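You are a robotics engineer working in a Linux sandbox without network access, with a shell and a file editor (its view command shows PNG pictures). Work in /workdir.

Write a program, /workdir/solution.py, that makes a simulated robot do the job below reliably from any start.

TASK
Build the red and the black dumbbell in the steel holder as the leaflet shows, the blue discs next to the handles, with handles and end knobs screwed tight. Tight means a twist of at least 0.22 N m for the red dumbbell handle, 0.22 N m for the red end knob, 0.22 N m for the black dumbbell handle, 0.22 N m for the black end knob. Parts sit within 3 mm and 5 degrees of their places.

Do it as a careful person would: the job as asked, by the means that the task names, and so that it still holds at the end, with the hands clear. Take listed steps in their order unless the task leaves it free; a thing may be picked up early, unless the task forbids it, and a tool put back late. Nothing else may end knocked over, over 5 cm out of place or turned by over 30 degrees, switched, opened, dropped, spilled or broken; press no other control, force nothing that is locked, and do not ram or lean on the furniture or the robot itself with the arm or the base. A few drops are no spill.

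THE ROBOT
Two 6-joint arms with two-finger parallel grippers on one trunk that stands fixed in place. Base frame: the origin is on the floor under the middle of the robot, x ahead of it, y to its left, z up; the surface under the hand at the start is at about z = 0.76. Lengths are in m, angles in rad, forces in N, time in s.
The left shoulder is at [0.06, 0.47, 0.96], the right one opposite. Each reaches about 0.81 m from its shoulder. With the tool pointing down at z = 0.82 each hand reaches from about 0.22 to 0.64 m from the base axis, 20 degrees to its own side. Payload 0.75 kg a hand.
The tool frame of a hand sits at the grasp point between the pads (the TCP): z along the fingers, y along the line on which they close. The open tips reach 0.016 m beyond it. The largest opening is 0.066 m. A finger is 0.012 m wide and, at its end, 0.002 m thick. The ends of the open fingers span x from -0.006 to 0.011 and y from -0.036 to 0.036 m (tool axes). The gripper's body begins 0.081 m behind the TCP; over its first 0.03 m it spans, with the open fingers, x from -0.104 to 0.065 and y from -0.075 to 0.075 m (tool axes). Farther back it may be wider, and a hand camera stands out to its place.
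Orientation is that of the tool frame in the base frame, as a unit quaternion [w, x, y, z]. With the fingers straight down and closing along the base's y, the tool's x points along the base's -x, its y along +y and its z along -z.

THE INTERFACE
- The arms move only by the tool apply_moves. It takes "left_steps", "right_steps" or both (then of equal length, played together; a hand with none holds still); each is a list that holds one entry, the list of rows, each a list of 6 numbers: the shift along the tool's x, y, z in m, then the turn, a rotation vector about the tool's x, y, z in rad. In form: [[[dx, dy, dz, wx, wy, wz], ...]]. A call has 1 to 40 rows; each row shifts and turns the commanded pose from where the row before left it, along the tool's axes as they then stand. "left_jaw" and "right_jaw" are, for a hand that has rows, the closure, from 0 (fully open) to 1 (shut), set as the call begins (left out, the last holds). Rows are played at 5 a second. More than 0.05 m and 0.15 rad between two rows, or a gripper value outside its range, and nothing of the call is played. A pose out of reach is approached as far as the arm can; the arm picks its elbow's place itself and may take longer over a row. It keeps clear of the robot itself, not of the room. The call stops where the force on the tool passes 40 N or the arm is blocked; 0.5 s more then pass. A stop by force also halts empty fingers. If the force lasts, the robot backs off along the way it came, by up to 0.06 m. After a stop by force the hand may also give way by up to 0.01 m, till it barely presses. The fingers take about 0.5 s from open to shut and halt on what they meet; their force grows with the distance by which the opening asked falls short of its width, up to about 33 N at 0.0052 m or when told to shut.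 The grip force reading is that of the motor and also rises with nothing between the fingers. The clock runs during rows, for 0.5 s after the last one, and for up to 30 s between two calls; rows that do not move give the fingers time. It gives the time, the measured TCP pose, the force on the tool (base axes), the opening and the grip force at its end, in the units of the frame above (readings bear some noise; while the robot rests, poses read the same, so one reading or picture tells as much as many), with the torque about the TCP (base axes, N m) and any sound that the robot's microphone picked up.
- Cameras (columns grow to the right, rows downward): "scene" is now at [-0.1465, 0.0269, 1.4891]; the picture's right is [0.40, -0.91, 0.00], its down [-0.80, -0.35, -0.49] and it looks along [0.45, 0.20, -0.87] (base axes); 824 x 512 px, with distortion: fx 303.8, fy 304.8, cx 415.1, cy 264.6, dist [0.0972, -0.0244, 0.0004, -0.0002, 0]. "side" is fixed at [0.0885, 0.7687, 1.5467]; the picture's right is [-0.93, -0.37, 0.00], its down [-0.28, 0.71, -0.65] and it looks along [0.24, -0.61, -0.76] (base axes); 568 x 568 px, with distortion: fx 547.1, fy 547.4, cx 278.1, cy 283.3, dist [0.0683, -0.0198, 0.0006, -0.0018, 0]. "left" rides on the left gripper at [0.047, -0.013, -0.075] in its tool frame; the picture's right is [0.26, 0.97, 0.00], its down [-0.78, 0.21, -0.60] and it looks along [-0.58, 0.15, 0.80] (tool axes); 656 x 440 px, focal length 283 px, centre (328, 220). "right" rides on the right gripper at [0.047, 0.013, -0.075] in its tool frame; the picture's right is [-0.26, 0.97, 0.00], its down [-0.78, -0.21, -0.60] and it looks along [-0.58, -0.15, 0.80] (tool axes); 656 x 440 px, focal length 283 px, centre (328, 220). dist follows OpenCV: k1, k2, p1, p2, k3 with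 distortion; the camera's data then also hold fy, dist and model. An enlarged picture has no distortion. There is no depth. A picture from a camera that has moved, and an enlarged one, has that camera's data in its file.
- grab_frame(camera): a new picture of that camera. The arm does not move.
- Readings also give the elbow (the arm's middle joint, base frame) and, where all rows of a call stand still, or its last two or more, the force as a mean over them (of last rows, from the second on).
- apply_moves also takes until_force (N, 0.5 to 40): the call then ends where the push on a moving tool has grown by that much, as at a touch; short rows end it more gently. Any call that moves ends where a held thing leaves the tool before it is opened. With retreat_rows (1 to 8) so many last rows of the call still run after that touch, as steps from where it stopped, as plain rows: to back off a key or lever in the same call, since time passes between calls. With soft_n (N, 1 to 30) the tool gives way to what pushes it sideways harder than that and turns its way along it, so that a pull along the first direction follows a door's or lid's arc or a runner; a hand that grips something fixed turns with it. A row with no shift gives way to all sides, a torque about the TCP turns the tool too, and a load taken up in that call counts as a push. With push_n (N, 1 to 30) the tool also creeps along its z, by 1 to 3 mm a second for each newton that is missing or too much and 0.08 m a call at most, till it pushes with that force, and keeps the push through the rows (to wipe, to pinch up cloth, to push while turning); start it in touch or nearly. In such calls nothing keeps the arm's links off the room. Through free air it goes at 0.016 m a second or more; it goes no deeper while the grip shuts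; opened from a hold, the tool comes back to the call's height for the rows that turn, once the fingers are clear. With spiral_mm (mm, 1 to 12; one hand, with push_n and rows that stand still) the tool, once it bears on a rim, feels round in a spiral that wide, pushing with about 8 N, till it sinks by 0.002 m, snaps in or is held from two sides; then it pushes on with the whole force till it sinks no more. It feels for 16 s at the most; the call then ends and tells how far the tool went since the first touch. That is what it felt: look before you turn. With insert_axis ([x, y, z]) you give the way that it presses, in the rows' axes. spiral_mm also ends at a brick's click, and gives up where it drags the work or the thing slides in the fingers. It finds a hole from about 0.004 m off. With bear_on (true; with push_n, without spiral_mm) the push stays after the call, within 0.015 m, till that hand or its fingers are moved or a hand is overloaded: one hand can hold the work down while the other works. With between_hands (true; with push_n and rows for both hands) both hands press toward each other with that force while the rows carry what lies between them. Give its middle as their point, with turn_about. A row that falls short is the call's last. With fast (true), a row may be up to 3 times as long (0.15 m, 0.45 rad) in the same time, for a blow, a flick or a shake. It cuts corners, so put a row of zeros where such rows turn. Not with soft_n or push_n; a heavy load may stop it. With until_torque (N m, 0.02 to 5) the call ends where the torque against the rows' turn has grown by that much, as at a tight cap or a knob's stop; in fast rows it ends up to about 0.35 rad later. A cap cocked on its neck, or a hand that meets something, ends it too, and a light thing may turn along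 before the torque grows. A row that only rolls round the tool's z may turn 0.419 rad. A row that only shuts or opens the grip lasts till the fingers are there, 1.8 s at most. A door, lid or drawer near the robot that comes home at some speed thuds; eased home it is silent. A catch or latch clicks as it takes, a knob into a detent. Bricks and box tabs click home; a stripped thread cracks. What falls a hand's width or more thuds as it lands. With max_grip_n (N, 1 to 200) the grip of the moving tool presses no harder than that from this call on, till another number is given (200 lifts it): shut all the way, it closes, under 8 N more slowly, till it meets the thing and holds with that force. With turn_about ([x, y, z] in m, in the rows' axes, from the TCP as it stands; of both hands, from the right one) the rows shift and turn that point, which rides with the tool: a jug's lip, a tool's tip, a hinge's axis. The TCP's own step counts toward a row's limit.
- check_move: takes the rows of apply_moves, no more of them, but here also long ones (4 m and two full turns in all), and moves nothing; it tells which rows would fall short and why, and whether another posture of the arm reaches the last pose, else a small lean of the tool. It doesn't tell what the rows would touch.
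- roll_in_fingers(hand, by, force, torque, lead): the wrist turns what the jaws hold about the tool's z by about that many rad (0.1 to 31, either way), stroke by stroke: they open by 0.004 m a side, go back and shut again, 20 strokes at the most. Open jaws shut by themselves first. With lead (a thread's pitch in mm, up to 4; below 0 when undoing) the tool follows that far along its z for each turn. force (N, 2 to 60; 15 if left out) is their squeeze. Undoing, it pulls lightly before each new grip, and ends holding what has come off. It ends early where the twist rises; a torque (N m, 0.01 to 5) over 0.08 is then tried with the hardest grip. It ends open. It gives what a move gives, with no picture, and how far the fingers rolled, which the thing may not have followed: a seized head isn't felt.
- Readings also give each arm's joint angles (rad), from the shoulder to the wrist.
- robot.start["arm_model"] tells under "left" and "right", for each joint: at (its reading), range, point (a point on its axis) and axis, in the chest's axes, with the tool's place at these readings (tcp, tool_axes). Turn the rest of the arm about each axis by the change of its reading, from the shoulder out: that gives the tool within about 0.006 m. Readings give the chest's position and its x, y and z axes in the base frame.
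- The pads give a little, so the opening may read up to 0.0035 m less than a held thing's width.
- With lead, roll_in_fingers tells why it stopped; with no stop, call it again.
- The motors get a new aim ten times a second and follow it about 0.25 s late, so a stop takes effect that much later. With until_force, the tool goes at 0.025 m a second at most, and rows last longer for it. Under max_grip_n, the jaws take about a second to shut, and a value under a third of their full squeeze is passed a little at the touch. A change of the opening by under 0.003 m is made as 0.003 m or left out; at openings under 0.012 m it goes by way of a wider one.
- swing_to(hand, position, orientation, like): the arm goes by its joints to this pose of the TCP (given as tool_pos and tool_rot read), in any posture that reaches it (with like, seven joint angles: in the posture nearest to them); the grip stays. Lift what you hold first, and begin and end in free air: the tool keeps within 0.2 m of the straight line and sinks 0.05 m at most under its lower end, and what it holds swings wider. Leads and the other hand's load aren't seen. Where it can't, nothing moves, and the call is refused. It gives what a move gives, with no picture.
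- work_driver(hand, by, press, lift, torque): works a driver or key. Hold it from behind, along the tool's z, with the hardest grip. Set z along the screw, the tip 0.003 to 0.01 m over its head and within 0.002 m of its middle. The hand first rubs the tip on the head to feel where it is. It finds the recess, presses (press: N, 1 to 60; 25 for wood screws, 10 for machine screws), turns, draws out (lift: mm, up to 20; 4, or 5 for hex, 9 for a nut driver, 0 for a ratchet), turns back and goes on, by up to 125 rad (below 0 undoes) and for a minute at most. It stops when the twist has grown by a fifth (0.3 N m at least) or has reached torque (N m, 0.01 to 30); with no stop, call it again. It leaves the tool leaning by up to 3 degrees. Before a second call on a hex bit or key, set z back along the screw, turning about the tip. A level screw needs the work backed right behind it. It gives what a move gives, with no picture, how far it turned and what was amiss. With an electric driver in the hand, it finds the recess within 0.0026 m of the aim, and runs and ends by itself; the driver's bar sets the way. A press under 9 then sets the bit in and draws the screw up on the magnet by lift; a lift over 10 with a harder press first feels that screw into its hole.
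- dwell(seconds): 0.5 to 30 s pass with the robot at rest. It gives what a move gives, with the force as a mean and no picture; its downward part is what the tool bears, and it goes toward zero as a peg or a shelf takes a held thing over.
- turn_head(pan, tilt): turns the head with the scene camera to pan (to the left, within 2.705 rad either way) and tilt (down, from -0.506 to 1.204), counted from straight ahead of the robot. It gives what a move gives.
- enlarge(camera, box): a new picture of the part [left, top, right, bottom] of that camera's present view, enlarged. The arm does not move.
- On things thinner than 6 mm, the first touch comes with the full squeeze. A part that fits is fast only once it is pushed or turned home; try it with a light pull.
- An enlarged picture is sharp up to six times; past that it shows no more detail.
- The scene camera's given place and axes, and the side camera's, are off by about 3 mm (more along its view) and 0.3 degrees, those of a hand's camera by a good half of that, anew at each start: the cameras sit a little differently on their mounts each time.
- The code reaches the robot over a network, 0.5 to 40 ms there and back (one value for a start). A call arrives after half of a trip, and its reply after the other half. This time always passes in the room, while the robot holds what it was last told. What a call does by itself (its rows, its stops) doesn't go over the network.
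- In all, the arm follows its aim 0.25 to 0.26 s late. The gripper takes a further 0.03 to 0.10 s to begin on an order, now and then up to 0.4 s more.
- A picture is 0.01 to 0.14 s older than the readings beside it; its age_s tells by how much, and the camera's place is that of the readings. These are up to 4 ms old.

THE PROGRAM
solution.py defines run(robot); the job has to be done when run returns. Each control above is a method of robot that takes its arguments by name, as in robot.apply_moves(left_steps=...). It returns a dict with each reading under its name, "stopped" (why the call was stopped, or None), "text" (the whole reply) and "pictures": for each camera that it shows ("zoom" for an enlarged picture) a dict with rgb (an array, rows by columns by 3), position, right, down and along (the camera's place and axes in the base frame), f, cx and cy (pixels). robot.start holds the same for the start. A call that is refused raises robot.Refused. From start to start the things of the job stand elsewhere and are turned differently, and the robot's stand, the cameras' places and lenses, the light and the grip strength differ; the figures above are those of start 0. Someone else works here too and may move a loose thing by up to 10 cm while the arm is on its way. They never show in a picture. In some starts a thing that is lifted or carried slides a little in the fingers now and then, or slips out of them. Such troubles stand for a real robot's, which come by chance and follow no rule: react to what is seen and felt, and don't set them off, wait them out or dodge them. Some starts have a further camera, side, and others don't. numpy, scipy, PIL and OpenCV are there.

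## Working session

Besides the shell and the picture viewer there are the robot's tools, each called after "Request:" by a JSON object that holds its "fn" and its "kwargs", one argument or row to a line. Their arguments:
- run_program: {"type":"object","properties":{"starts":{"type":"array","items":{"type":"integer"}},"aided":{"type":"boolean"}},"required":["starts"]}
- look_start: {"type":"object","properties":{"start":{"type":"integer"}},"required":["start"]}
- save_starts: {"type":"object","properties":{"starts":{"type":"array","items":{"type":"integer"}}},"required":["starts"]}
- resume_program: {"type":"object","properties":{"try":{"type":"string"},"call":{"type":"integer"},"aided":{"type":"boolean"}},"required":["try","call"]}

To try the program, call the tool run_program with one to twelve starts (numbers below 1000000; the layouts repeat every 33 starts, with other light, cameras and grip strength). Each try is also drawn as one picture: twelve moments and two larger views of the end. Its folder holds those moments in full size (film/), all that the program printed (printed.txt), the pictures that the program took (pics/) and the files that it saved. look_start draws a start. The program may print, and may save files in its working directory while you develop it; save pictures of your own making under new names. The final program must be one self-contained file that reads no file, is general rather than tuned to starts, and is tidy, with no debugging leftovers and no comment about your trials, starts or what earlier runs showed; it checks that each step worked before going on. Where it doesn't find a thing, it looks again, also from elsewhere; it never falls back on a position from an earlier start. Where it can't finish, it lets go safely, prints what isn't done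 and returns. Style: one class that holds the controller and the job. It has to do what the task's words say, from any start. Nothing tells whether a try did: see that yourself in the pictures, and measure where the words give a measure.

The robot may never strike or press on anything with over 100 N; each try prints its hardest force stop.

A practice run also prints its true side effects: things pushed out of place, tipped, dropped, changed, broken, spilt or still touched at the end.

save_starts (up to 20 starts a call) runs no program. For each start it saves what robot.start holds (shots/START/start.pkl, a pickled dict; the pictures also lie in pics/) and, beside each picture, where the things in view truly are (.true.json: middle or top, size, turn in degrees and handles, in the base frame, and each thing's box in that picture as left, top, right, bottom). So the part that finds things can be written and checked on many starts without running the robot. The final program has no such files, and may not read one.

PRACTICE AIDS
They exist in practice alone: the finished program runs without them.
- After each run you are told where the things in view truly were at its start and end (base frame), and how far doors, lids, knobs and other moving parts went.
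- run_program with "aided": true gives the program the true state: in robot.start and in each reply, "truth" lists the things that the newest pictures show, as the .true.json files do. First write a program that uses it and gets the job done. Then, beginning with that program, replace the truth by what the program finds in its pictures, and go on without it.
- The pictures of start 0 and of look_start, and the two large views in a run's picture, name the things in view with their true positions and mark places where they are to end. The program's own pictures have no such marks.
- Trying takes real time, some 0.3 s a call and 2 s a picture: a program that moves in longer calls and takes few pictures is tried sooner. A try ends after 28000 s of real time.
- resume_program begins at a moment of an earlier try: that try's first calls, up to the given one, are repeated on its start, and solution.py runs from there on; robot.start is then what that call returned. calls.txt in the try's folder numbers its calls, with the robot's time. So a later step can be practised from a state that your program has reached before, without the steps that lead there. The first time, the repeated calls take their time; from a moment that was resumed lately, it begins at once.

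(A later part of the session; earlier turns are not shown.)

Request:
{"fn": "run_program", "kwargs": {
  "starts": [39,42,43,48,51,53,55,56,16,30,40,64],
  "aided": true
}}

```text
start 39: the program ran to its end; ended at 1297 s after 555 calls; force stops 0; side effects: none; picture: runs/032_start39/film.png
truly, at the start (base frame, m): steel dumbbell holder middle [0.352, 0.154, 0.77], turned 161.0 degrees; red dumbbell end middle [0.441, 0.449, 0.809], turned -91.0 degrees; small weight disc middle [0.282, 0.541, 0.771], turned -91.0 degrees; middle weight disc middle [0.365, -0.115, 0.773], turned -90.0 degrees; large weight disc middle [0.359, 0.363, 0.774], turned -91.0 degrees; large weight disc middle [0.285, -0.027, 0.774], turned -90.0 degrees; middle weight disc middle [0.285, -0.203, 0.773], turned -90.0 degrees; small weight disc middle [0.281, 0.453, 0.771], turned -91.0 degrees; black dumbbell end middle [0.445, -0.115, 0.809], turned -90.0 degrees; small weight disc middle [0.365, -0.203, 0.771], turned -90.0 degrees; middle weight disc middle [0.361, 0.451, 0.773], turned -91.0 degrees; large weight disc middle [0.279, 0.365, 0.774], turned -91.0 degrees; large weight disc middle [0.285, -0.115, 0.774], turned -90.0 degrees; middle weight disc middle [0.362, 0.539, 0.773], turned -91.0 degrees; small weight disc middle [0.365, -0.027, 0.771], turned -90.0 degrees; red dumbbell handle middle [0.442, 0.537, 0.86], turned -91.0 degrees
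truly, at the end (base frame, m): steel dumbbell holder middle [0.352, 0.154, 0.77], turned 160.0 degrees; red dumbbell end middle [0.297, 0.173, 0.817], turned -82.0 degrees; small weight disc middle [0.297, 0.174, 0.801], turned -161.0 degrees; middle weight disc middle [0.365, -0.115, 0.773], turned -90.0 degrees; large weight disc middle [0.297, 0.173, 0.837], turned -128.0 degrees; large weight disc middle [0.285, -0.027, 0.774], turned -90.0 degrees; middle weight disc middle [0.406, 0.135, 0.818], turned -55.0 degrees; small weight disc middle [0.281, 0.453, 0.771], turned -91.0 degrees; black dumbbell end middle [0.406, 0.135, 0.817], turned -82.0 degrees; small weight disc middle [0.365, -0.203, 0.771], turned -90.0 degrees; middle weight disc middle [0.297, 0.173, 0.818], turned -110.0 degrees; large weight disc middle [0.297, 0.174, 0.981], turned -121.0 degrees; large weight disc middle [0.406, 0.135, 0.837], turned -69.0 degrees; middle weight disc middle [0.362, 0.539, 0.773], turned -91.0 degrees; small weight disc middle [0.406, 0.134, 0.801], turned -94.0 degrees; red dumbbell handle middle [0.297, 0.173, 0.943], turned -167.0 degrees
4 lines; ERROR 554 ['red'].parts)+len(s.towers['black'].parts),tower. | END 555 cpu 54 [6, 5]

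start 42: the program ran to its end; ended at 401 s after 184 calls; force stops 0; side effects: none; picture: runs/032_start42/film.png
truly, at the start (base frame, m): steel dumbbell holder middle [0.345, 0.17, 0.77], turned -161.0 degrees; red dumbbell end middle [0.447, 0.447, 0.809], turned -89.0 degrees; small weight disc middle [0.286, 0.533, 0.771], turned -89.0 degrees; middle weight disc middle [0.365, -0.115, 0.773], turned -90.0 degrees; large weight disc middle [0.368, 0.358, 0.774], turned -89.0 degrees; large weight disc middle [0.285, -0.027, 0.774], turned -90.0 degrees; middle weight disc middle [0.285, -0.203, 0.773], turned -90.0 degrees; small weight disc middle [0.287, 0.445, 0.771], turned -89.0 degrees; black dumbbell end middle [0.445, -0.115, 0.809], turned -90.0 degrees; small weight disc middle [0.365, -0.203, 0.771], turned -90.0 degrees; middle weight disc middle [0.367, 0.446, 0.773], turned -89.0 degrees; large weight disc middle [0.288, 0.357, 0.774], turned -89.0 degrees; large weight disc middle [0.285, -0.115, 0.774], turned -90.0 degrees; middle weight disc middle [0.365, 0.534, 0.773], turned -89.0 degrees; small weight disc middle [0.365, -0.027, 0.771], turned -90.0 degrees; red dumbbell handle middle [0.445, 0.535, 0.86], turned -89.0 degrees
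truly, at the end (base frame, m): steel dumbbell holder middle [0.345, 0.17, 0.77], turned -161.0 degrees; red dumbbell end middle [0.4, 0.188, 0.817], turned -42.0 degrees; small weight disc middle [0.399, 0.188, 0.801], turned -145.0 degrees; middle weight disc middle [0.365, -0.115, 0.773], turned -90.0 degrees; large weight disc middle [0.368, 0.358, 0.774], turned -89.0 degrees; large weight disc middle [0.285, -0.027, 0.774], turned -90.0 degrees; middle weight disc middle [0.285, -0.203, 0.773], turned -90.0 degrees; small weight disc middle [0.287, 0.445, 0.771], turned -89.0 degrees; black dumbbell end middle [0.29, 0.151, 0.817], turned -102.0 degrees; small weight disc middle [0.365, -0.203, 0.771], turned -90.0 degrees; middle weight disc middle [0.367, 0.446, 0.773], turned -89.0 degrees; large weight disc middle [0.288, 0.357, 0.774], turned -89.0 degrees; large weight disc middle [0.285, -0.115, 0.774], turned -90.0 degrees; middle weight disc middle [0.365, 0.534, 0.773], turned -89.0 degrees; small weight disc middle [0.357, 0.0, 0.777], turned -95.0 degrees; red dumbbell handle middle [0.445, 0.535, 0.86], turned -89.0 degrees
3 lines; ERROR 183 ['red'].parts)+len(s.towers['black'].parts),tower. | END 184 cpu 33 [2, 1]

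start 43: the program ran to its end; ended at 577 s after 280 calls; force stops 0; side effects: none; picture: runs/032_start43/film.png
truly, at the start (base frame, m): steel dumbbell holder middle [0.397, 0.156, 0.77], turned 84.0 degrees; red dumbbell end middle [0.445, 0.435, 0.809], turned -90.0 degrees; small weight disc middle [0.285, 0.523, 0.771], turned -90.0 degrees; middle weight disc middle [0.365, -0.115, 0.773], turned -90.0 degrees; large weight disc middle [0.365, 0.347, 0.774], turned -90.0 degrees; large weight disc middle [0.285, -0.027, 0.774], turned -90.0 degrees; middle weight disc middle [0.285, -0.203, 0.773], turned -90.0 degrees; small weight disc middle [0.285, 0.435, 0.771], turned -90.0 degrees; black dumbbell end middle [0.445, -0.115, 0.809], turned -90.0 degrees; small weight disc middle [0.365, -0.203, 0.771], turned -90.0 degrees; middle weight disc middle [0.365, 0.435, 0.773], turned -90.0 degrees; large weight disc middle [0.285, 0.347, 0.774], turned -90.0 degrees; large weight disc middle [0.285, -0.115, 0.774], turned -90.0 degrees; middle weight disc middle [0.365, 0.523, 0.773], turned -90.0 degrees; small weight disc middle [0.365, -0.027, 0.771], turned -90.0 degrees; red dumbbell handle middle [0.445, 0.523, 0.86], turned -90.0 degrees
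truly, at the end (base frame, m): steel dumbbell holder middle [0.397, 0.156, 0.77], turned 84.0 degrees; red dumbbell end middle [0.403, 0.214, 0.817], turned -36.0 degrees; small weight disc middle [0.403, 0.214, 0.801], turned -141.0 degrees; middle weight disc middle [0.365, -0.115, 0.773], turned -90.0 degrees; large weight disc middle [0.365, 0.346, 0.774], turned -90.0 degrees; large weight disc middle [0.285, -0.027, 0.774], turned -90.0 degrees; middle weight disc middle [0.391, 0.099, 0.818], turned -60.0 degrees; small weight disc middle [0.285, 0.435, 0.771], turned -90.0 degrees; black dumbbell end middle [0.391, 0.099, 0.817], turned -97.0 degrees; small weight disc middle [0.365, -0.203, 0.771], turned -90.0 degrees; middle weight disc middle [0.403, 0.214, 0.818], turned -106.0 degrees; large weight disc middle [0.285, 0.347, 0.774], turned -90.0 degrees; large weight disc middle [0.285, -0.115, 0.774], turned -90.0 degrees; middle weight disc middle [0.365, 0.523, 0.773], turned -90.0 degrees; small weight disc middle [0.39, 0.099, 0.801], turned -95.0 degrees; red dumbbell handle middle [0.445, 0.523, 0.86], turned -90.0 degrees
3 lines; ERROR 279 ['red'].parts)+len(s.towers['black'].parts),tower. | END 280 cpu 40 [3, 3]

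start 48: the program ran to its end; ended at 1530 s after 666 calls; force stops 0; side effects: none; picture: runs/032_start48/film.png
truly, at the start (base frame, m): steel dumbbell holder middle [0.413, 0.158, 0.77], turned 96.0 degrees; red dumbbell end middle [0.445, 0.435, 0.809], turned -90.0 degrees; small weight disc middle [0.285, 0.523, 0.771], turned -90.0 degrees; middle weight disc middle [0.365, -0.115, 0.773], turned -90.0 degrees; large weight disc middle [0.365, 0.347, 0.774], turned -90.0 degrees; large weight disc middle [0.285, -0.027, 0.774], turned -90.0 degrees; middle weight disc middle [0.285, -0.203, 0.773], turned -90.0 degrees; small weight disc middle [0.285, 0.435, 0.771], turned -90.0 degrees; black dumbbell end middle [0.445, -0.115, 0.809], turned -90.0 degrees; small weight disc middle [0.365, -0.203, 0.771], turned -90.0 degrees; middle weight disc middle [0.365, 0.435, 0.773], turned -90.0 degrees; large weight disc middle [0.285, 0.347, 0.774], turned -90.0 degrees; large weight disc middle [0.285, -0.115, 0.774], turned -90.0 degrees; middle weight disc middle [0.365, 0.523, 0.773], turned -90.0 degrees; small weight disc middle [0.365, -0.027, 0.771], turned -90.0 degrees; red dumbbell handle middle [0.445, 0.523, 0.86], turned -90.0 degrees
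truly, at the end (base frame, m): steel dumbbell holder middle [0.413, 0.158, 0.77], turned 96.0 degrees; red dumbbell end middle [0.407, 0.216, 0.817], turned -27.0 degrees; small weight disc middle [0.407, 0.215, 0.801], turned -142.0 degrees; middle weight disc middle [0.42, 0.101, 1.0], turned -57.0 degrees; large weight disc middle [0.408, 0.215, 0.837], turned -107.0 degrees; large weight disc middle [0.419, 0.101, 0.981], turned -70.0 degrees; middle weight disc middle [0.42, 0.101, 0.818], turned -60.0 degrees; small weight disc middle [0.407, 0.216, 1.016], turned -118.0 degrees; black dumbbell end middle [0.419, 0.1, 0.817], turned -87.0 degrees; small weight disc middle [0.365, -0.204, 0.771], turned -89.0 degrees; middle weight disc middle [0.407, 0.216, 0.818], turned -107.0 degrees; large weight disc middle [0.407, 0.216, 0.981], turned -98.0 degrees; large weight disc middle [0.42, 0.1, 0.837], turned -70.0 degrees; middle weight disc middle [0.407, 0.216, 1.0], turned -137.0 degrees; small weight disc middle [0.419, 0.101, 0.801], turned -96.0 degrees; red dumbbell handle middle [0.407, 0.216, 0.943], turned -150.0 degrees
3 lines; ERROR 665 ['red'].parts)+len(s.towers['black'].parts),tower. | END 666 cpu 62 [8, 7]

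start 51: the program ran to its end; ended at 505 s after 237 calls; force stops 0; side effects: none; picture: runs/032_start51/film.png
truly, at the start (base frame, m): steel dumbbell holder middle [0.404, 0.143, 0.77], turned 10.0 degrees; red dumbbell end middle [0.445, 0.435, 0.809], turned -90.0 degrees; small weight disc middle [0.285, 0.523, 0.771], turned -90.0 degrees; middle weight disc middle [0.365, -0.121, 0.773], turned -92.0 degrees; large weight disc middle [0.365, 0.347, 0.774], turned -90.0 degrees; large weight disc middle [0.288, -0.031, 0.774], turned -92.0 degrees; middle weight disc middle [0.282, -0.206, 0.773], turned -92.0 degrees; small weight disc middle [0.285, 0.435, 0.771], turned -90.0 degrees; black dumbbell end middle [0.445, -0.124, 0.809], turned -92.0 degrees; small weight disc middle [0.362, -0.209, 0.771], turned -92.0 degrees; middle weight disc middle [0.365, 0.435, 0.773], turned -90.0 degrees; large weight disc middle [0.285, 0.347, 0.774], turned -90.0 degrees; large weight disc middle [0.285, -0.118, 0.774], turned -92.0 degrees; middle weight disc middle [0.365, 0.523, 0.773], turned -90.0 degrees; small weight disc middle [0.368, -0.033, 0.771], turned -92.0 degrees; red dumbbell handle middle [0.445, 0.523, 0.86], turned -90.0 degrees
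truly, at the end (base frame, m): steel dumbbell holder middle [0.404, 0.143, 0.77], turned 10.0 degrees; red dumbbell end middle [0.461, 0.154, 0.817], turned -50.0 degrees; small weight disc middle [0.46, 0.154, 0.801], turned -157.0 degrees; middle weight disc middle [0.365, -0.122, 0.773], turned -92.0 degrees; large weight disc middle [0.365, 0.347, 0.774], turned -90.0 degrees; large weight disc middle [0.288, -0.031, 0.774], turned -92.0 degrees; middle weight disc middle [0.281, -0.207, 0.773], turned -93.0 degrees; small weight disc middle [0.285, 0.435, 0.771], turned -90.0 degrees; black dumbbell end middle [0.347, 0.133, 0.817], turned -110.0 degrees; small weight disc middle [0.362, -0.209, 0.771], turned -92.0 degrees; middle weight disc middle [0.461, 0.154, 0.818], turned -106.0 degrees; large weight disc middle [0.285, 0.347, 0.774], turned -90.0 degrees; large weight disc middle [0.285, -0.119, 0.774], turned -92.0 degrees; middle weight disc middle [0.365, 0.523, 0.773], turned -90.0 degrees; small weight disc middle [0.347, 0.133, 0.801], turned -110.0 degrees; red dumbbell handle middle [0.445, 0.523, 0.86], turned -90.0 degrees
3 lines; ERROR 236 ['red'].parts)+len(s.towers['black'].parts),tower. | END 237 cpu 37 [3, 2]

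start 53: the program ran to its end; ended at 299 s after 141 calls; force stops 0; side effects: none; picture: runs/032_start53/film.png
truly, at the start (base frame, m): steel dumbbell holder middle [0.378, 0.152, 0.77], turned -100.0 degrees; red dumbbell end middle [0.445, 0.429, 0.809], turned -89.0 degrees; small weight disc middle [0.285, 0.516, 0.771], turned -89.0 degrees; middle weight disc middle [0.365, -0.115, 0.773], turned -90.0 degrees; large weight disc middle [0.366, 0.34, 0.774], turned -89.0 degrees; large weight disc middle [0.285, -0.027, 0.774], turned -90.0 degrees; middle weight disc middle [0.285, -0.203, 0.773], turned -90.0 degrees; small weight disc middle [0.286, 0.428, 0.771], turned -89.0 degrees; black dumbbell end middle [0.445, -0.115, 0.809], turned -90.0 degrees; small weight disc middle [0.365, -0.203, 0.771], turned -90.0 degrees; middle weight disc middle [0.366, 0.428, 0.773], turned -89.0 degrees; large weight disc middle [0.286, 0.34, 0.774], turned -89.0 degrees; large weight disc middle [0.285, -0.115, 0.774], turned -90.0 degrees; middle weight disc middle [0.365, 0.516, 0.773], turned -89.0 degrees; small weight disc middle [0.365, -0.027, 0.771], turned -90.0 degrees; red dumbbell handle middle [0.445, 0.517, 0.86], turned -89.0 degrees
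truly, at the end (base frame, m): steel dumbbell holder middle [0.378, 0.152, 0.77], turned -100.0 degrees; red dumbbell end middle [0.388, 0.21, 0.817], turned -40.0 degrees; small weight disc middle [0.285, 0.516, 0.771], turned -89.0 degrees; middle weight disc middle [0.365, -0.115, 0.773], turned -90.0 degrees; large weight disc middle [0.366, 0.34, 0.774], turned -89.0 degrees; large weight disc middle [0.285, -0.027, 0.774], turned -90.0 degrees; middle weight disc middle [0.285, -0.203, 0.773], turned -90.0 degrees; small weight disc middle [0.285, 0.428, 0.771], turned -89.0 degrees; black dumbbell end middle [0.368, 0.095, 0.817], turned -100.0 degrees; small weight disc middle [0.365, -0.203, 0.771], turned -90.0 degrees; middle weight disc middle [0.365, 0.428, 0.773], turned -89.0 degrees; large weight disc middle [0.286, 0.34, 0.774], turned -89.0 degrees; large weight disc middle [0.285, -0.115, 0.774], turned -90.0 degrees; middle weight disc middle [0.365, 0.516, 0.773], turned -89.0 degrees; small weight disc middle [0.365, -0.027, 0.771], turned -90.0 degrees; red dumbbell handle middle [0.445, 0.517, 0.86], turned -89.0 degrees
3 lines; ERROR 140 ['red'].parts)+len(s.towers['black'].parts),tower. | END 141 cpu 32 [1, 1]

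start 55: the program ran to its end; ended at 1325 s after 560 calls; force stops 0; side effects: none; picture: runs/032_start55/film.png
truly, at the start (base frame, m): steel dumbbell holder middle [0.335, 0.154, 0.77], turned -91.0 degrees; red dumbbell end middle [0.445, 0.435, 0.809], turned -90.0 degrees; small weight disc middle [0.285, 0.523, 0.771], turned -90.0 degrees; middle weight disc middle [0.365, -0.115, 0.773], turned -90.0 degrees; large weight disc middle [0.365, 0.347, 0.774], turned -90.0 degrees; large weight disc middle [0.285, -0.027, 0.774], turned -90.0 degrees; middle weight disc middle [0.285, -0.203, 0.773], turned -90.0 degrees; small weight disc middle [0.285, 0.435, 0.771], turned -90.0 degrees; black dumbbell end middle [0.445, -0.115, 0.809], turned -90.0 degrees; small weight disc middle [0.365, -0.203, 0.771], turned -90.0 degrees; middle weight disc middle [0.365, 0.435, 0.773], turned -90.0 degrees; large weight disc middle [0.285, 0.347, 0.774], turned -90.0 degrees; large weight disc middle [0.285, -0.115, 0.774], turned -90.0 degrees; middle weight disc middle [0.365, 0.523, 0.773], turned -90.0 degrees; small weight disc middle [0.365, -0.027, 0.771], turned -90.0 degrees; red dumbbell handle middle [0.445, 0.523, 0.86], turned -90.0 degrees
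truly, at the end (base frame, m): steel dumbbell holder middle [0.335, 0.154, 0.77], turned -91.0 degrees; red dumbbell end middle [0.336, 0.212, 0.817], turned -33.0 degrees; small weight disc middle [0.336, 0.211, 0.801], turned -148.0 degrees; middle weight disc middle [0.365, -0.114, 0.773], turned -90.0 degrees; large weight disc middle [0.336, 0.212, 0.837], turned -113.0 degrees; large weight disc middle [0.284, -0.027, 0.774], turned -93.0 degrees; middle weight disc middle [0.334, 0.095, 0.818], turned -47.0 degrees; small weight disc middle [0.285, 0.436, 0.771], turned -90.0 degrees; black dumbbell end middle [0.335, 0.096, 0.817], turned -94.0 degrees; small weight disc middle [0.365, -0.202, 0.771], turned -90.0 degrees; middle weight disc middle [0.336, 0.212, 0.818], turned -115.0 degrees; large weight disc middle [0.336, 0.212, 0.981], turned -121.0 degrees; large weight disc middle [0.334, 0.095, 0.837], turned -93.0 degrees; middle weight disc middle [0.365, 0.523, 0.773], turned -90.0 degrees; small weight disc middle [0.335, 0.095, 0.801], turned -104.0 degrees; red dumbbell handle middle [0.336, 0.212, 0.943], turned -158.0 degrees
3 lines; ERROR 559 ['red'].parts)+len(s.towers['black'].parts),tower. | END 560 cpu 53 [6, 5]

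start 56: the program ran to its end; ended at 361 s after 170 calls; force stops 0; side effects: none; picture: runs/032_start56/film.png
truly, at the start (base frame, m): steel dumbbell holder middle [0.403, 0.174, 0.77], turned -114.0 degrees; red dumbbell end middle [0.442, 0.472, 0.809], turned -90.0 degrees; small weight disc middle [0.282, 0.56, 0.771], turned -90.0 degrees; middle weight disc middle [0.365, -0.115, 0.773], turned -90.0 degrees; large weight disc middle [0.362, 0.384, 0.774], turned -90.0 degrees; large weight disc middle [0.285, -0.027, 0.774], turned -90.0 degrees; middle weight disc middle [0.285, -0.203, 0.773], turned -90.0 degrees; small weight disc middle [0.282, 0.472, 0.771], turned -90.0 degrees; black dumbbell end middle [0.445, -0.115, 0.809], turned -90.0 degrees; small weight disc middle [0.365, -0.203, 0.771], turned -90.0 degrees; middle weight disc middle [0.362, 0.472, 0.773], turned -90.0 degrees; large weight disc middle [0.282, 0.384, 0.774], turned -90.0 degrees; large weight disc middle [0.285, -0.115, 0.774], turned -90.0 degrees; middle weight disc middle [0.362, 0.56, 0.773], turned -90.0 degrees; small weight disc middle [0.365, -0.027, 0.771], turned -90.0 degrees; red dumbbell handle middle [0.442, 0.56, 0.86], turned -90.0 degrees
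truly, at the end (base frame, m): steel dumbbell holder middle [0.403, 0.174, 0.77], turned -114.0 degrees; red dumbbell end middle [0.427, 0.226, 0.817], turned -54.0 degrees; small weight disc middle [0.427, 0.226, 0.801], turned -144.0 degrees; middle weight disc middle [0.365, -0.115, 0.773], turned -90.0 degrees; large weight disc middle [0.362, 0.384, 0.774], turned -90.0 degrees; large weight disc middle [0.285, -0.027, 0.774], turned -90.0 degrees; middle weight disc middle [0.285, -0.203, 0.773], turned -90.0 degrees; small weight disc middle [0.282, 0.472, 0.771], turned -90.0 degrees; black dumbbell end middle [0.379, 0.121, 0.817], turned -114.0 degrees; small weight disc middle [0.365, -0.203, 0.771], turned -90.0 degrees; middle weight disc middle [0.362, 0.472, 0.773], turned -90.0 degrees; large weight disc middle [0.282, 0.384, 0.774], turned -90.0 degrees; large weight disc middle [0.285, -0.115, 0.774], turned -90.0 degrees; middle weight disc middle [0.362, 0.56, 0.773], turned -90.0 degrees; small weight disc middle [0.365, -0.029, 0.771], turned -90.0 degrees; red dumbbell handle middle [0.442, 0.56, 0.86], turned -90.0 degrees
3 lines; ERROR 169 ['red'].parts)+len(s.towers['black'].parts),tower. | END 170 cpu 34 [2, 1]

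start 16: the program ran to its end; ended at 234 s after 104 calls; force stops 0; side effects: none; picture: runs/032_start16/film.png
truly, at the start (base frame, m): steel dumbbell holder middle [0.415, 0.135, 0.77], turned 9.0 degrees; red dumbbell end middle [0.445, 0.435, 0.809], turned -90.0 degrees; small weight disc middle [0.285, 0.523, 0.771], turned -90.0 degrees; middle weight disc middle [0.363, -0.135, 0.773], turned -94.0 degrees; large weight disc middle [0.365, 0.347, 0.774], turned -90.0 degrees; large weight disc middle [0.289, -0.041, 0.774], turned -94.0 degrees; middle weight disc middle [0.277, -0.217, 0.773], turned -94.0 degrees; small weight disc middle [0.285, 0.435, 0.771], turned -90.0 degrees; black dumbbell end middle [0.442, -0.132, 0.809], turned 79.0 degrees; small weight disc middle [0.357, -0.222, 0.771], turned -94.0 degrees; middle weight disc middle [0.365, 0.435, 0.773], turned -90.0 degrees; large weight disc middle [0.285, 0.347, 0.774], turned -90.0 degrees; large weight disc middle [0.283, -0.129, 0.774], turned -94.0 degrees; middle weight disc middle [0.365, 0.523, 0.773], turned -90.0 degrees; small weight disc middle [0.369, -0.047, 0.771], turned -94.0 degrees; red dumbbell handle middle [0.445, 0.523, 0.86], turned -90.0 degrees
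truly, at the end (base frame, m): steel dumbbell holder middle [0.415, 0.135, 0.77], turned 9.0 degrees; red dumbbell end middle [0.472, 0.145, 0.817], turned -50.0 degrees; small weight disc middle [0.285, 0.523, 0.771], turned -90.0 degrees; middle weight disc middle [0.363, -0.135, 0.773], turned -94.0 degrees; large weight disc middle [0.365, 0.347, 0.774], turned -90.0 degrees; large weight disc middle [0.289, -0.041, 0.774], turned -94.0 degrees; middle weight disc middle [0.277, -0.217, 0.773], turned -94.0 degrees; small weight disc middle [0.285, 0.435, 0.771], turned -90.0 degrees; black dumbbell end middle [0.289, -0.042, 0.829], turned 70.0 degrees; small weight disc middle [0.357, -0.222, 0.771], turned -94.0 degrees; middle weight disc middle [0.365, 0.435, 0.773], turned -90.0 degrees; large weight disc middle [0.285, 0.347, 0.774], turned -90.0 degrees; large weight disc middle [0.283, -0.129, 0.774], turned -94.0 degrees; middle weight disc middle [0.365, 0.523, 0.773], turned -90.0 degrees; small weight disc middle [0.369, -0.047, 0.771], turned -94.0 degrees; red dumbbell handle middle [0.445, 0.523, 0.86], turned -90.0 degrees
3 lines; ERROR 103 ['red'].parts)+len(s.towers['black'].parts),tower. | END 104 cpu 29 [1, 0]

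start 30: the program ran to its end; ended at 1641 s after 702 calls; force stops 0; side effects: none; picture: runs/032_start30/film.png
truly, at the start (base frame, m): steel dumbbell holder middle [0.37, -0.126, 0.77], turned 150.0 degrees; red dumbbell end middle [0.445, 0.135, 0.809], turned -90.0 degrees; small weight disc middle [0.285, 0.223, 0.771], turned -90.0 degrees; middle weight disc middle [0.365, -0.415, 0.773], turned -90.0 degrees; large weight disc middle [0.365, 0.047, 0.774], turned -90.0 degrees; large weight disc middle [0.285, -0.327, 0.774], turned -90.0 degrees; middle weight disc middle [0.285, -0.503, 0.773], turned -90.0 degrees; small weight disc middle [0.285, 0.135, 0.771], turned -90.0 degrees; black dumbbell end middle [0.458, -0.407, 0.809], turned 106.0 degrees; small weight disc middle [0.365, -0.503, 0.771], turned -90.0 degrees; middle weight disc middle [0.365, 0.135, 0.773], turned -90.0 degrees; large weight disc middle [0.285, 0.047, 0.774], turned -90.0 degrees; large weight disc middle [0.285, -0.415, 0.774], turned -90.0 degrees; middle weight disc middle [0.365, 0.223, 0.773], turned -90.0 degrees; small weight disc middle [0.365, -0.327, 0.771], turned -90.0 degrees; red dumbbell handle middle [0.445, 0.223, 0.86], turned -90.0 degrees
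truly, at the end (base frame, m): steel dumbbell holder middle [0.37, -0.126, 0.77], turned 150.0 degrees; red dumbbell end middle [0.319, -0.098, 0.817], turned -92.0 degrees; small weight disc middle [0.319, -0.097, 0.801], turned -144.0 degrees; middle weight disc middle [0.42, -0.155, 1.0], turned -59.0 degrees; large weight disc middle [0.319, -0.098, 0.837], turned -82.0 degrees; large weight disc middle [0.42, -0.155, 0.981], turned -86.0 degrees; middle weight disc middle [0.42, -0.155, 0.818], turned -41.0 degrees; small weight disc middle [0.319, -0.098, 1.016], turned -99.0 degrees; black dumbbell end middle [0.42, -0.155, 0.817], turned 148.0 degrees; small weight disc middle [0.42, -0.155, 1.016], turned -40.0 degrees; middle weight disc middle [0.319, -0.097, 0.818], turned -111.0 degrees; large weight disc middle [0.319, -0.098, 0.981], turned -100.0 degrees; large weight disc middle [0.42, -0.155, 0.837], turned -64.0 degrees; middle weight disc middle [0.319, -0.098, 1.0], turned -42.0 degrees; small weight disc middle [0.42, -0.155, 0.801], turned -76.0 degrees; red dumbbell handle middle [0.319, -0.098, 0.943], turned -143.0 degrees
3 lines; ERROR 701 ['red'].parts)+len(s.towers['black'].parts),tower. | END 702 cpu 61 [8, 8]

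start 40: the program ran to its end; ended at 1282 s after 540 calls; force stops 0; side effects: none; picture: runs/032_start40/film.png
truly, at the start (base frame, m): steel dumbbell holder middle [0.409, 0.153, 0.77], turned -98.0 degrees; red dumbbell end middle [0.445, 0.435, 0.809], turned -90.0 degrees; small weight disc middle [0.285, 0.523, 0.771], turned -90.0 degrees; middle weight disc middle [0.365, -0.115, 0.773], turned -90.0 degrees; large weight disc middle [0.365, 0.347, 0.774], turned -90.0 degrees; large weight disc middle [0.285, -0.027, 0.774], turned -90.0 degrees; middle weight disc middle [0.285, -0.203, 0.773], turned -90.0 degrees; small weight disc middle [0.285, 0.435, 0.771], turned -90.0 degrees; black dumbbell end middle [0.445, -0.115, 0.809], turned -90.0 degrees; small weight disc middle [0.365, -0.203, 0.771], turned -90.0 degrees; middle weight disc middle [0.365, 0.435, 0.773], turned -90.0 degrees; large weight disc middle [0.285, 0.347, 0.774], turned -90.0 degrees; large weight disc middle [0.285, -0.115, 0.774], turned -90.0 degrees; middle weight disc middle [0.365, 0.523, 0.773], turned -90.0 degrees; small weight disc middle [0.365, -0.027, 0.771], turned -90.0 degrees; red dumbbell handle middle [0.445, 0.523, 0.86], turned -90.0 degrees
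truly, at the end (base frame, m): steel dumbbell holder middle [0.409, 0.153, 0.77], turned -98.0 degrees; red dumbbell end middle [0.417, 0.21, 0.817], turned -41.0 degrees; small weight disc middle [0.418, 0.21, 0.801], turned -142.0 degrees; middle weight disc middle [0.365, -0.115, 0.773], turned -90.0 degrees; large weight disc middle [0.417, 0.211, 0.837], turned -107.0 degrees; large weight disc middle [0.286, -0.026, 0.774], turned -92.0 degrees; middle weight disc middle [0.401, 0.095, 0.818], turned -58.0 degrees; small weight disc middle [0.285, 0.435, 0.771], turned -90.0 degrees; black dumbbell end middle [0.401, 0.095, 0.817], turned -101.0 degrees; small weight disc middle [0.365, -0.203, 0.771], turned -90.0 degrees; middle weight disc middle [0.417, 0.21, 0.818], turned -108.0 degrees; large weight disc middle [0.417, 0.211, 0.981], turned -97.0 degrees; large weight disc middle [0.4, 0.096, 0.837], turned -87.0 degrees; middle weight disc middle [0.365, 0.523, 0.773], turned -90.0 degrees; small weight disc middle [0.401, 0.095, 0.801], turned -99.0 degrees; red dumbbell handle middle [0.417, 0.21, 0.943], turned -149.0 degrees
3 lines; ERROR 539 ['red'].parts)+len(s.towers['black'].parts),tower. | END 540 cpu 53 [6, 5]

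start 64: the program ran to its end; ended at 1039 s after 454 calls; force stops 0; side effects: none; picture: runs/032_start64/film.png
truly, at the start (base frame, m): steel dumbbell holder middle [0.412, 0.189, 0.77], turned 168.0 degrees; red dumbbell end middle [0.494, 0.499, 0.809], turned -90.0 degrees; small weight disc middle [0.334, 0.588, 0.771], turned -90.0 degrees; middle weight disc middle [0.415, -0.065, 0.773], turned -90.0 degrees; large weight disc middle [0.414, 0.411, 0.774], turned -90.0 degrees; large weight disc middle [0.335, 0.023, 0.774], turned -90.0 degrees; middle weight disc middle [0.335, -0.153, 0.773], turned -90.0 degrees; small weight disc middle [0.334, 0.5, 0.771], turned -90.0 degrees; black dumbbell end middle [0.495, -0.065, 0.809], turned -90.0 degrees; small weight disc middle [0.415, -0.153, 0.771], turned -90.0 degrees; middle weight disc middle [0.414, 0.499, 0.773], turned -90.0 degrees; large weight disc middle [0.334, 0.412, 0.774], turned -90.0 degrees; large weight disc middle [0.335, -0.065, 0.774], turned -90.0 degrees; middle weight disc middle [0.414, 0.587, 0.773], turned -90.0 degrees; small weight disc middle [0.415, 0.023, 0.771], turned -90.0 degrees; red dumbbell handle middle [0.494, 0.587, 0.86], turned -90.0 degrees
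truly, at the end (base frame, m): steel dumbbell holder middle [0.412, 0.189, 0.77], turned 168.0 degrees; red dumbbell end middle [0.356, 0.202, 0.817], turned -75.0 degrees; small weight disc middle [0.355, 0.202, 0.801], turned -159.0 degrees; middle weight disc middle [0.415, -0.065, 0.773], turned -90.0 degrees; large weight disc middle [0.356, 0.202, 0.837], turned -126.0 degrees; large weight disc middle [0.335, 0.023, 0.774], turned -90.0 degrees; middle weight disc middle [0.468, 0.177, 0.818], turned -55.0 degrees; small weight disc middle [0.334, 0.5, 0.771], turned -90.0 degrees; black dumbbell end middle [0.469, 0.177, 0.817], turned -12.0 degrees; small weight disc middle [0.415, -0.153, 0.771], turned -90.0 degrees; middle weight disc middle [0.355, 0.202, 0.818], turned -110.0 degrees; large weight disc middle [0.334, 0.412, 0.774], turned -90.0 degrees; large weight disc middle [0.469, 0.177, 0.837], turned -62.0 degrees; middle weight disc middle [0.414, 0.587, 0.773], turned -90.0 degrees; small weight disc middle [0.469, 0.178, 0.801], turned -86.0 degrees; red dumbbell handle middle [0.356, 0.202, 0.943], turned -162.0 degrees
3 lines; ERROR 453 ['red'].parts)+len(s.towers['black'].parts),tower. | END 454 cpu 47 [5, 4]
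```

```bash
cd /workdir; for s in 16 30 39 40 42 43; do echo == $s; grep -A16 ERROR runs/032_start$s/dev.txt | head -30; done
```

```text
== 16
ERROR 103 ['red'].parts)+len(s.towers['black'].parts),tower.colour,part.kind); return super().mount(part,tower)
                                                                                                   ~~~~~~~~~~~~~^^^^^^^^^^^^
  File "/workdir/dev/main.py", line 1460, in mount
    arm = self.fetch(part, tower)
  File "/workdir/dev/main.py", line 1422, in fetch
    self.seek(other)
    ~~~~~~~~~^^^^^^^
  File "/workdir/dev/main.py", line 1072, in seek
    if any(self.inspect(part, place, 0, rise=rise) for place, rise in [(last, 0), *rods]):
       ~~~^^^^^^^^^^^^^^^^^^^^^^^^^^^^^^^^^^^^^^^^^^^^^^^^^^^^^^^^^^^^^^^^^^^^^^^^^^^^^^^
  File "/workdir/dev/main.py", line 1072, in <genexpr>
    if any(self.inspect(part, place, 0, rise=rise) for place, rise in [(last, 0), *rods]):
           ~~~~~~~~~~~~^^^^^^^^^^^^^^^^^^^^^^^^^^^
TypeError: Dev.inspect() got an unexpected keyword argument 'rise'

END 104 cpu 29 [1, 0]
== 30
ERROR 701 ['red'].parts)+len(s.towers['black'].parts),tower.colour,part.kind); return super().mount(part,tower)
                                                                                                   ~~~~~~~~~~~~~^^^^^^^^^^^^
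  File "/workdir/dev/main.py", line 1460, in mount
    arm = self.fetch(part, tower)
  File "/workdir/dev/main.py", line 1422, in fetch
    self.seek(other)
    ~~~~~~~~~^^^^^^^
  File "/workdir/dev/main.py", line 1072, in seek
    if any(self.inspect(part, place, 0, rise=rise) for place, rise in [(last, 0), *rods]):
       ~~~^^^^^^^^^^^^^^^^^^^^^^^^^^^^^^^^^^^^^^^^^^^^^^^^^^^^^^^^^^^^^^^^^^^^^^^^^^^^^^^
  File "/workdir/dev/main.py", line 1072, in <genexpr>
    if any(self.inspect(part, place, 0, rise=rise) for place, rise in [(last, 0), *rods]):
           ~~~~~~~~~~~~^^^^^^^^^^^^^^^^^^^^^^^^^^^
TypeError: Dev.inspect() got an unexpected keyword argument 'rise'

END 702 cpu 61 [8, 8]
== 39
ERROR 554 ['red'].parts)+len(s.towers['black'].parts),tower.colour,part.kind); return super().mount(part,tower)
                                                                                                   ~~~~~~~~~~~~~^^^^^^^^^^^^
  File "/workdir/dev/main.py", line 1460, in mount
    arm = self.fetch(part, tower)
  File "/workdir/dev/main.py", line 1422, in fetch
    self.seek(other)
    ~~~~~~~~~^^^^^^^
  File "/workdir/dev/main.py", line 1072, in seek
    if any(self.inspect(part, place, 0, rise=rise) for place, rise in [(last, 0), *rods]):
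       ~~~^^^^^^^^^^^^^^^^^^^^^^^^^^^^^^^^^^^^^^^^^^^^^^^^^^^^^^^^^^^^^^^^^^^^^^^^^^^^^^^
  File "/workdir/dev/main.py", line 1072, in <genexpr>
    if any(self.inspect(part, place, 0, rise=rise) for place, rise in [(last, 0), *rods]):
           ~~~~~~~~~~~~^^^^^^^^^^^^^^^^^^^^^^^^^^^
TypeError: Dev.inspect() got an unexpected keyword argument 'rise'

END 555 cpu 54 [6, 5]
== 40
ERROR 539 ['red'].parts)+len(s.towers['black'].parts),tower.colour,part.kind); return super().mount(part,tower)
                                                                                                   ~~~~~~~~~~~~~^^^^^^^^^^^^
  File "/workdir/dev/main.py", line 1460, in mount
    arm = self.fetch(part, tower)
  File "/workdir/dev/main.py", line 1422, in fetch
    self.seek(other)
    ~~~~~~~~~^^^^^^^
  File "/workdir/dev/main.py", line 1072, in seek
    if any(self.inspect(part, place, 0, rise=rise) for place, rise in [(last, 0), *rods]):
       ~~~^^^^^^^^^^^^^^^^^^^^^^^^^^^^^^^^^^^^^^^^^^^^^^^^^^^^^^^^^^^^^^^^^^^^^^^^^^^^^^^
  File "/workdir/dev/main.py", line 1072, in <genexpr>
    if any(self.inspect(part, place, 0, rise=rise) for place, rise in [(last, 0), *rods]):
           ~~~~~~~~~~~~^^^^^^^^^^^^^^^^^^^^^^^^^^^
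TypeError: Dev.inspect() got an unexpected keyword argument 'rise'

END 540 cpu 53 [6, 5]
== 42
ERROR 183 ['red'].parts)+len(s.towers['black'].parts),tower.colour,part.kind); return super().mount(part,tower)
                                                                                                   ~~~~~~~~~~~~~^^^^^^^^^^^^
  File "/workdir/dev/main.py", line 1460, in mount
    arm = self.fetch(part, tower)
  File "/workdir/dev/main.py", line 1422, in fetch
    self.seek(other)
    ~~~~~~~~~^^^^^^^
  File "/workdir/dev/main.py", line 1072, in seek
    if any(self.inspect(part, place, 0, rise=rise) for place, rise in [(last, 0), *rods]):
       ~~~^^^^^^^^^^^^^^^^^^^^^^^^^^^^^^^^^^^^^^^^^^^^^^^^^^^^^^^^^^^^^^^^^^^^^^^^^^^^^^^
  File "/workdir/dev/main.py", line 1072, in <genexpr>
    if any(self.inspect(part, place, 0, rise=rise) for place, rise in [(last, 0), *rods]):
           ~~~~~~~~~~~~^^^^^^^^^^^^^^^^^^^^^^^^^^^
TypeError: Dev.inspect() got an unexpected keyword argument 'rise'

END 184 cpu 33 [2, 1]
== 43
ERROR 279 ['red'].parts)+len(s.towers['black'].parts),tower.colour,part.kind); return super().mount(part,tower)
                                                                                                   ~~~~~~~~~~~~~^^^^^^^^^^^^
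  File "/workdir/dev/main.py", line 1460, in mount
    arm = self.fetch(part, tower)
  File "/workdir/dev/main.py", line 1422, in fetch
    self.seek(other)
    ~~~~~~~~~^^^^^^^
  File "/workdir/dev/main.py", line 1072, in seek
    if any(self.inspect(part, place, 0, rise=rise) for place, rise in [(last, 0), *rods]):
       ~~~^^^^^^^^^^^^^^^^^^^^^^^^^^^^^^^^^^^^^^^^^^^^^^^^^^^^^^^^^^^^^^^^^^^^^^^^^^^^^^^
  File "/workdir/dev/main.py", line 1072, in <genexpr>
    if any(self.inspect(part, place, 0, rise=rise) for place, rise in [(last, 0), *rods]):
           ~~~~~~~~~~~~^^^^^^^^^^^^^^^^^^^^^^^^^^^
TypeError: Dev.inspect() got an unexpected keyword argument 'rise'

END 280 cpu 40 [3, 3]
```

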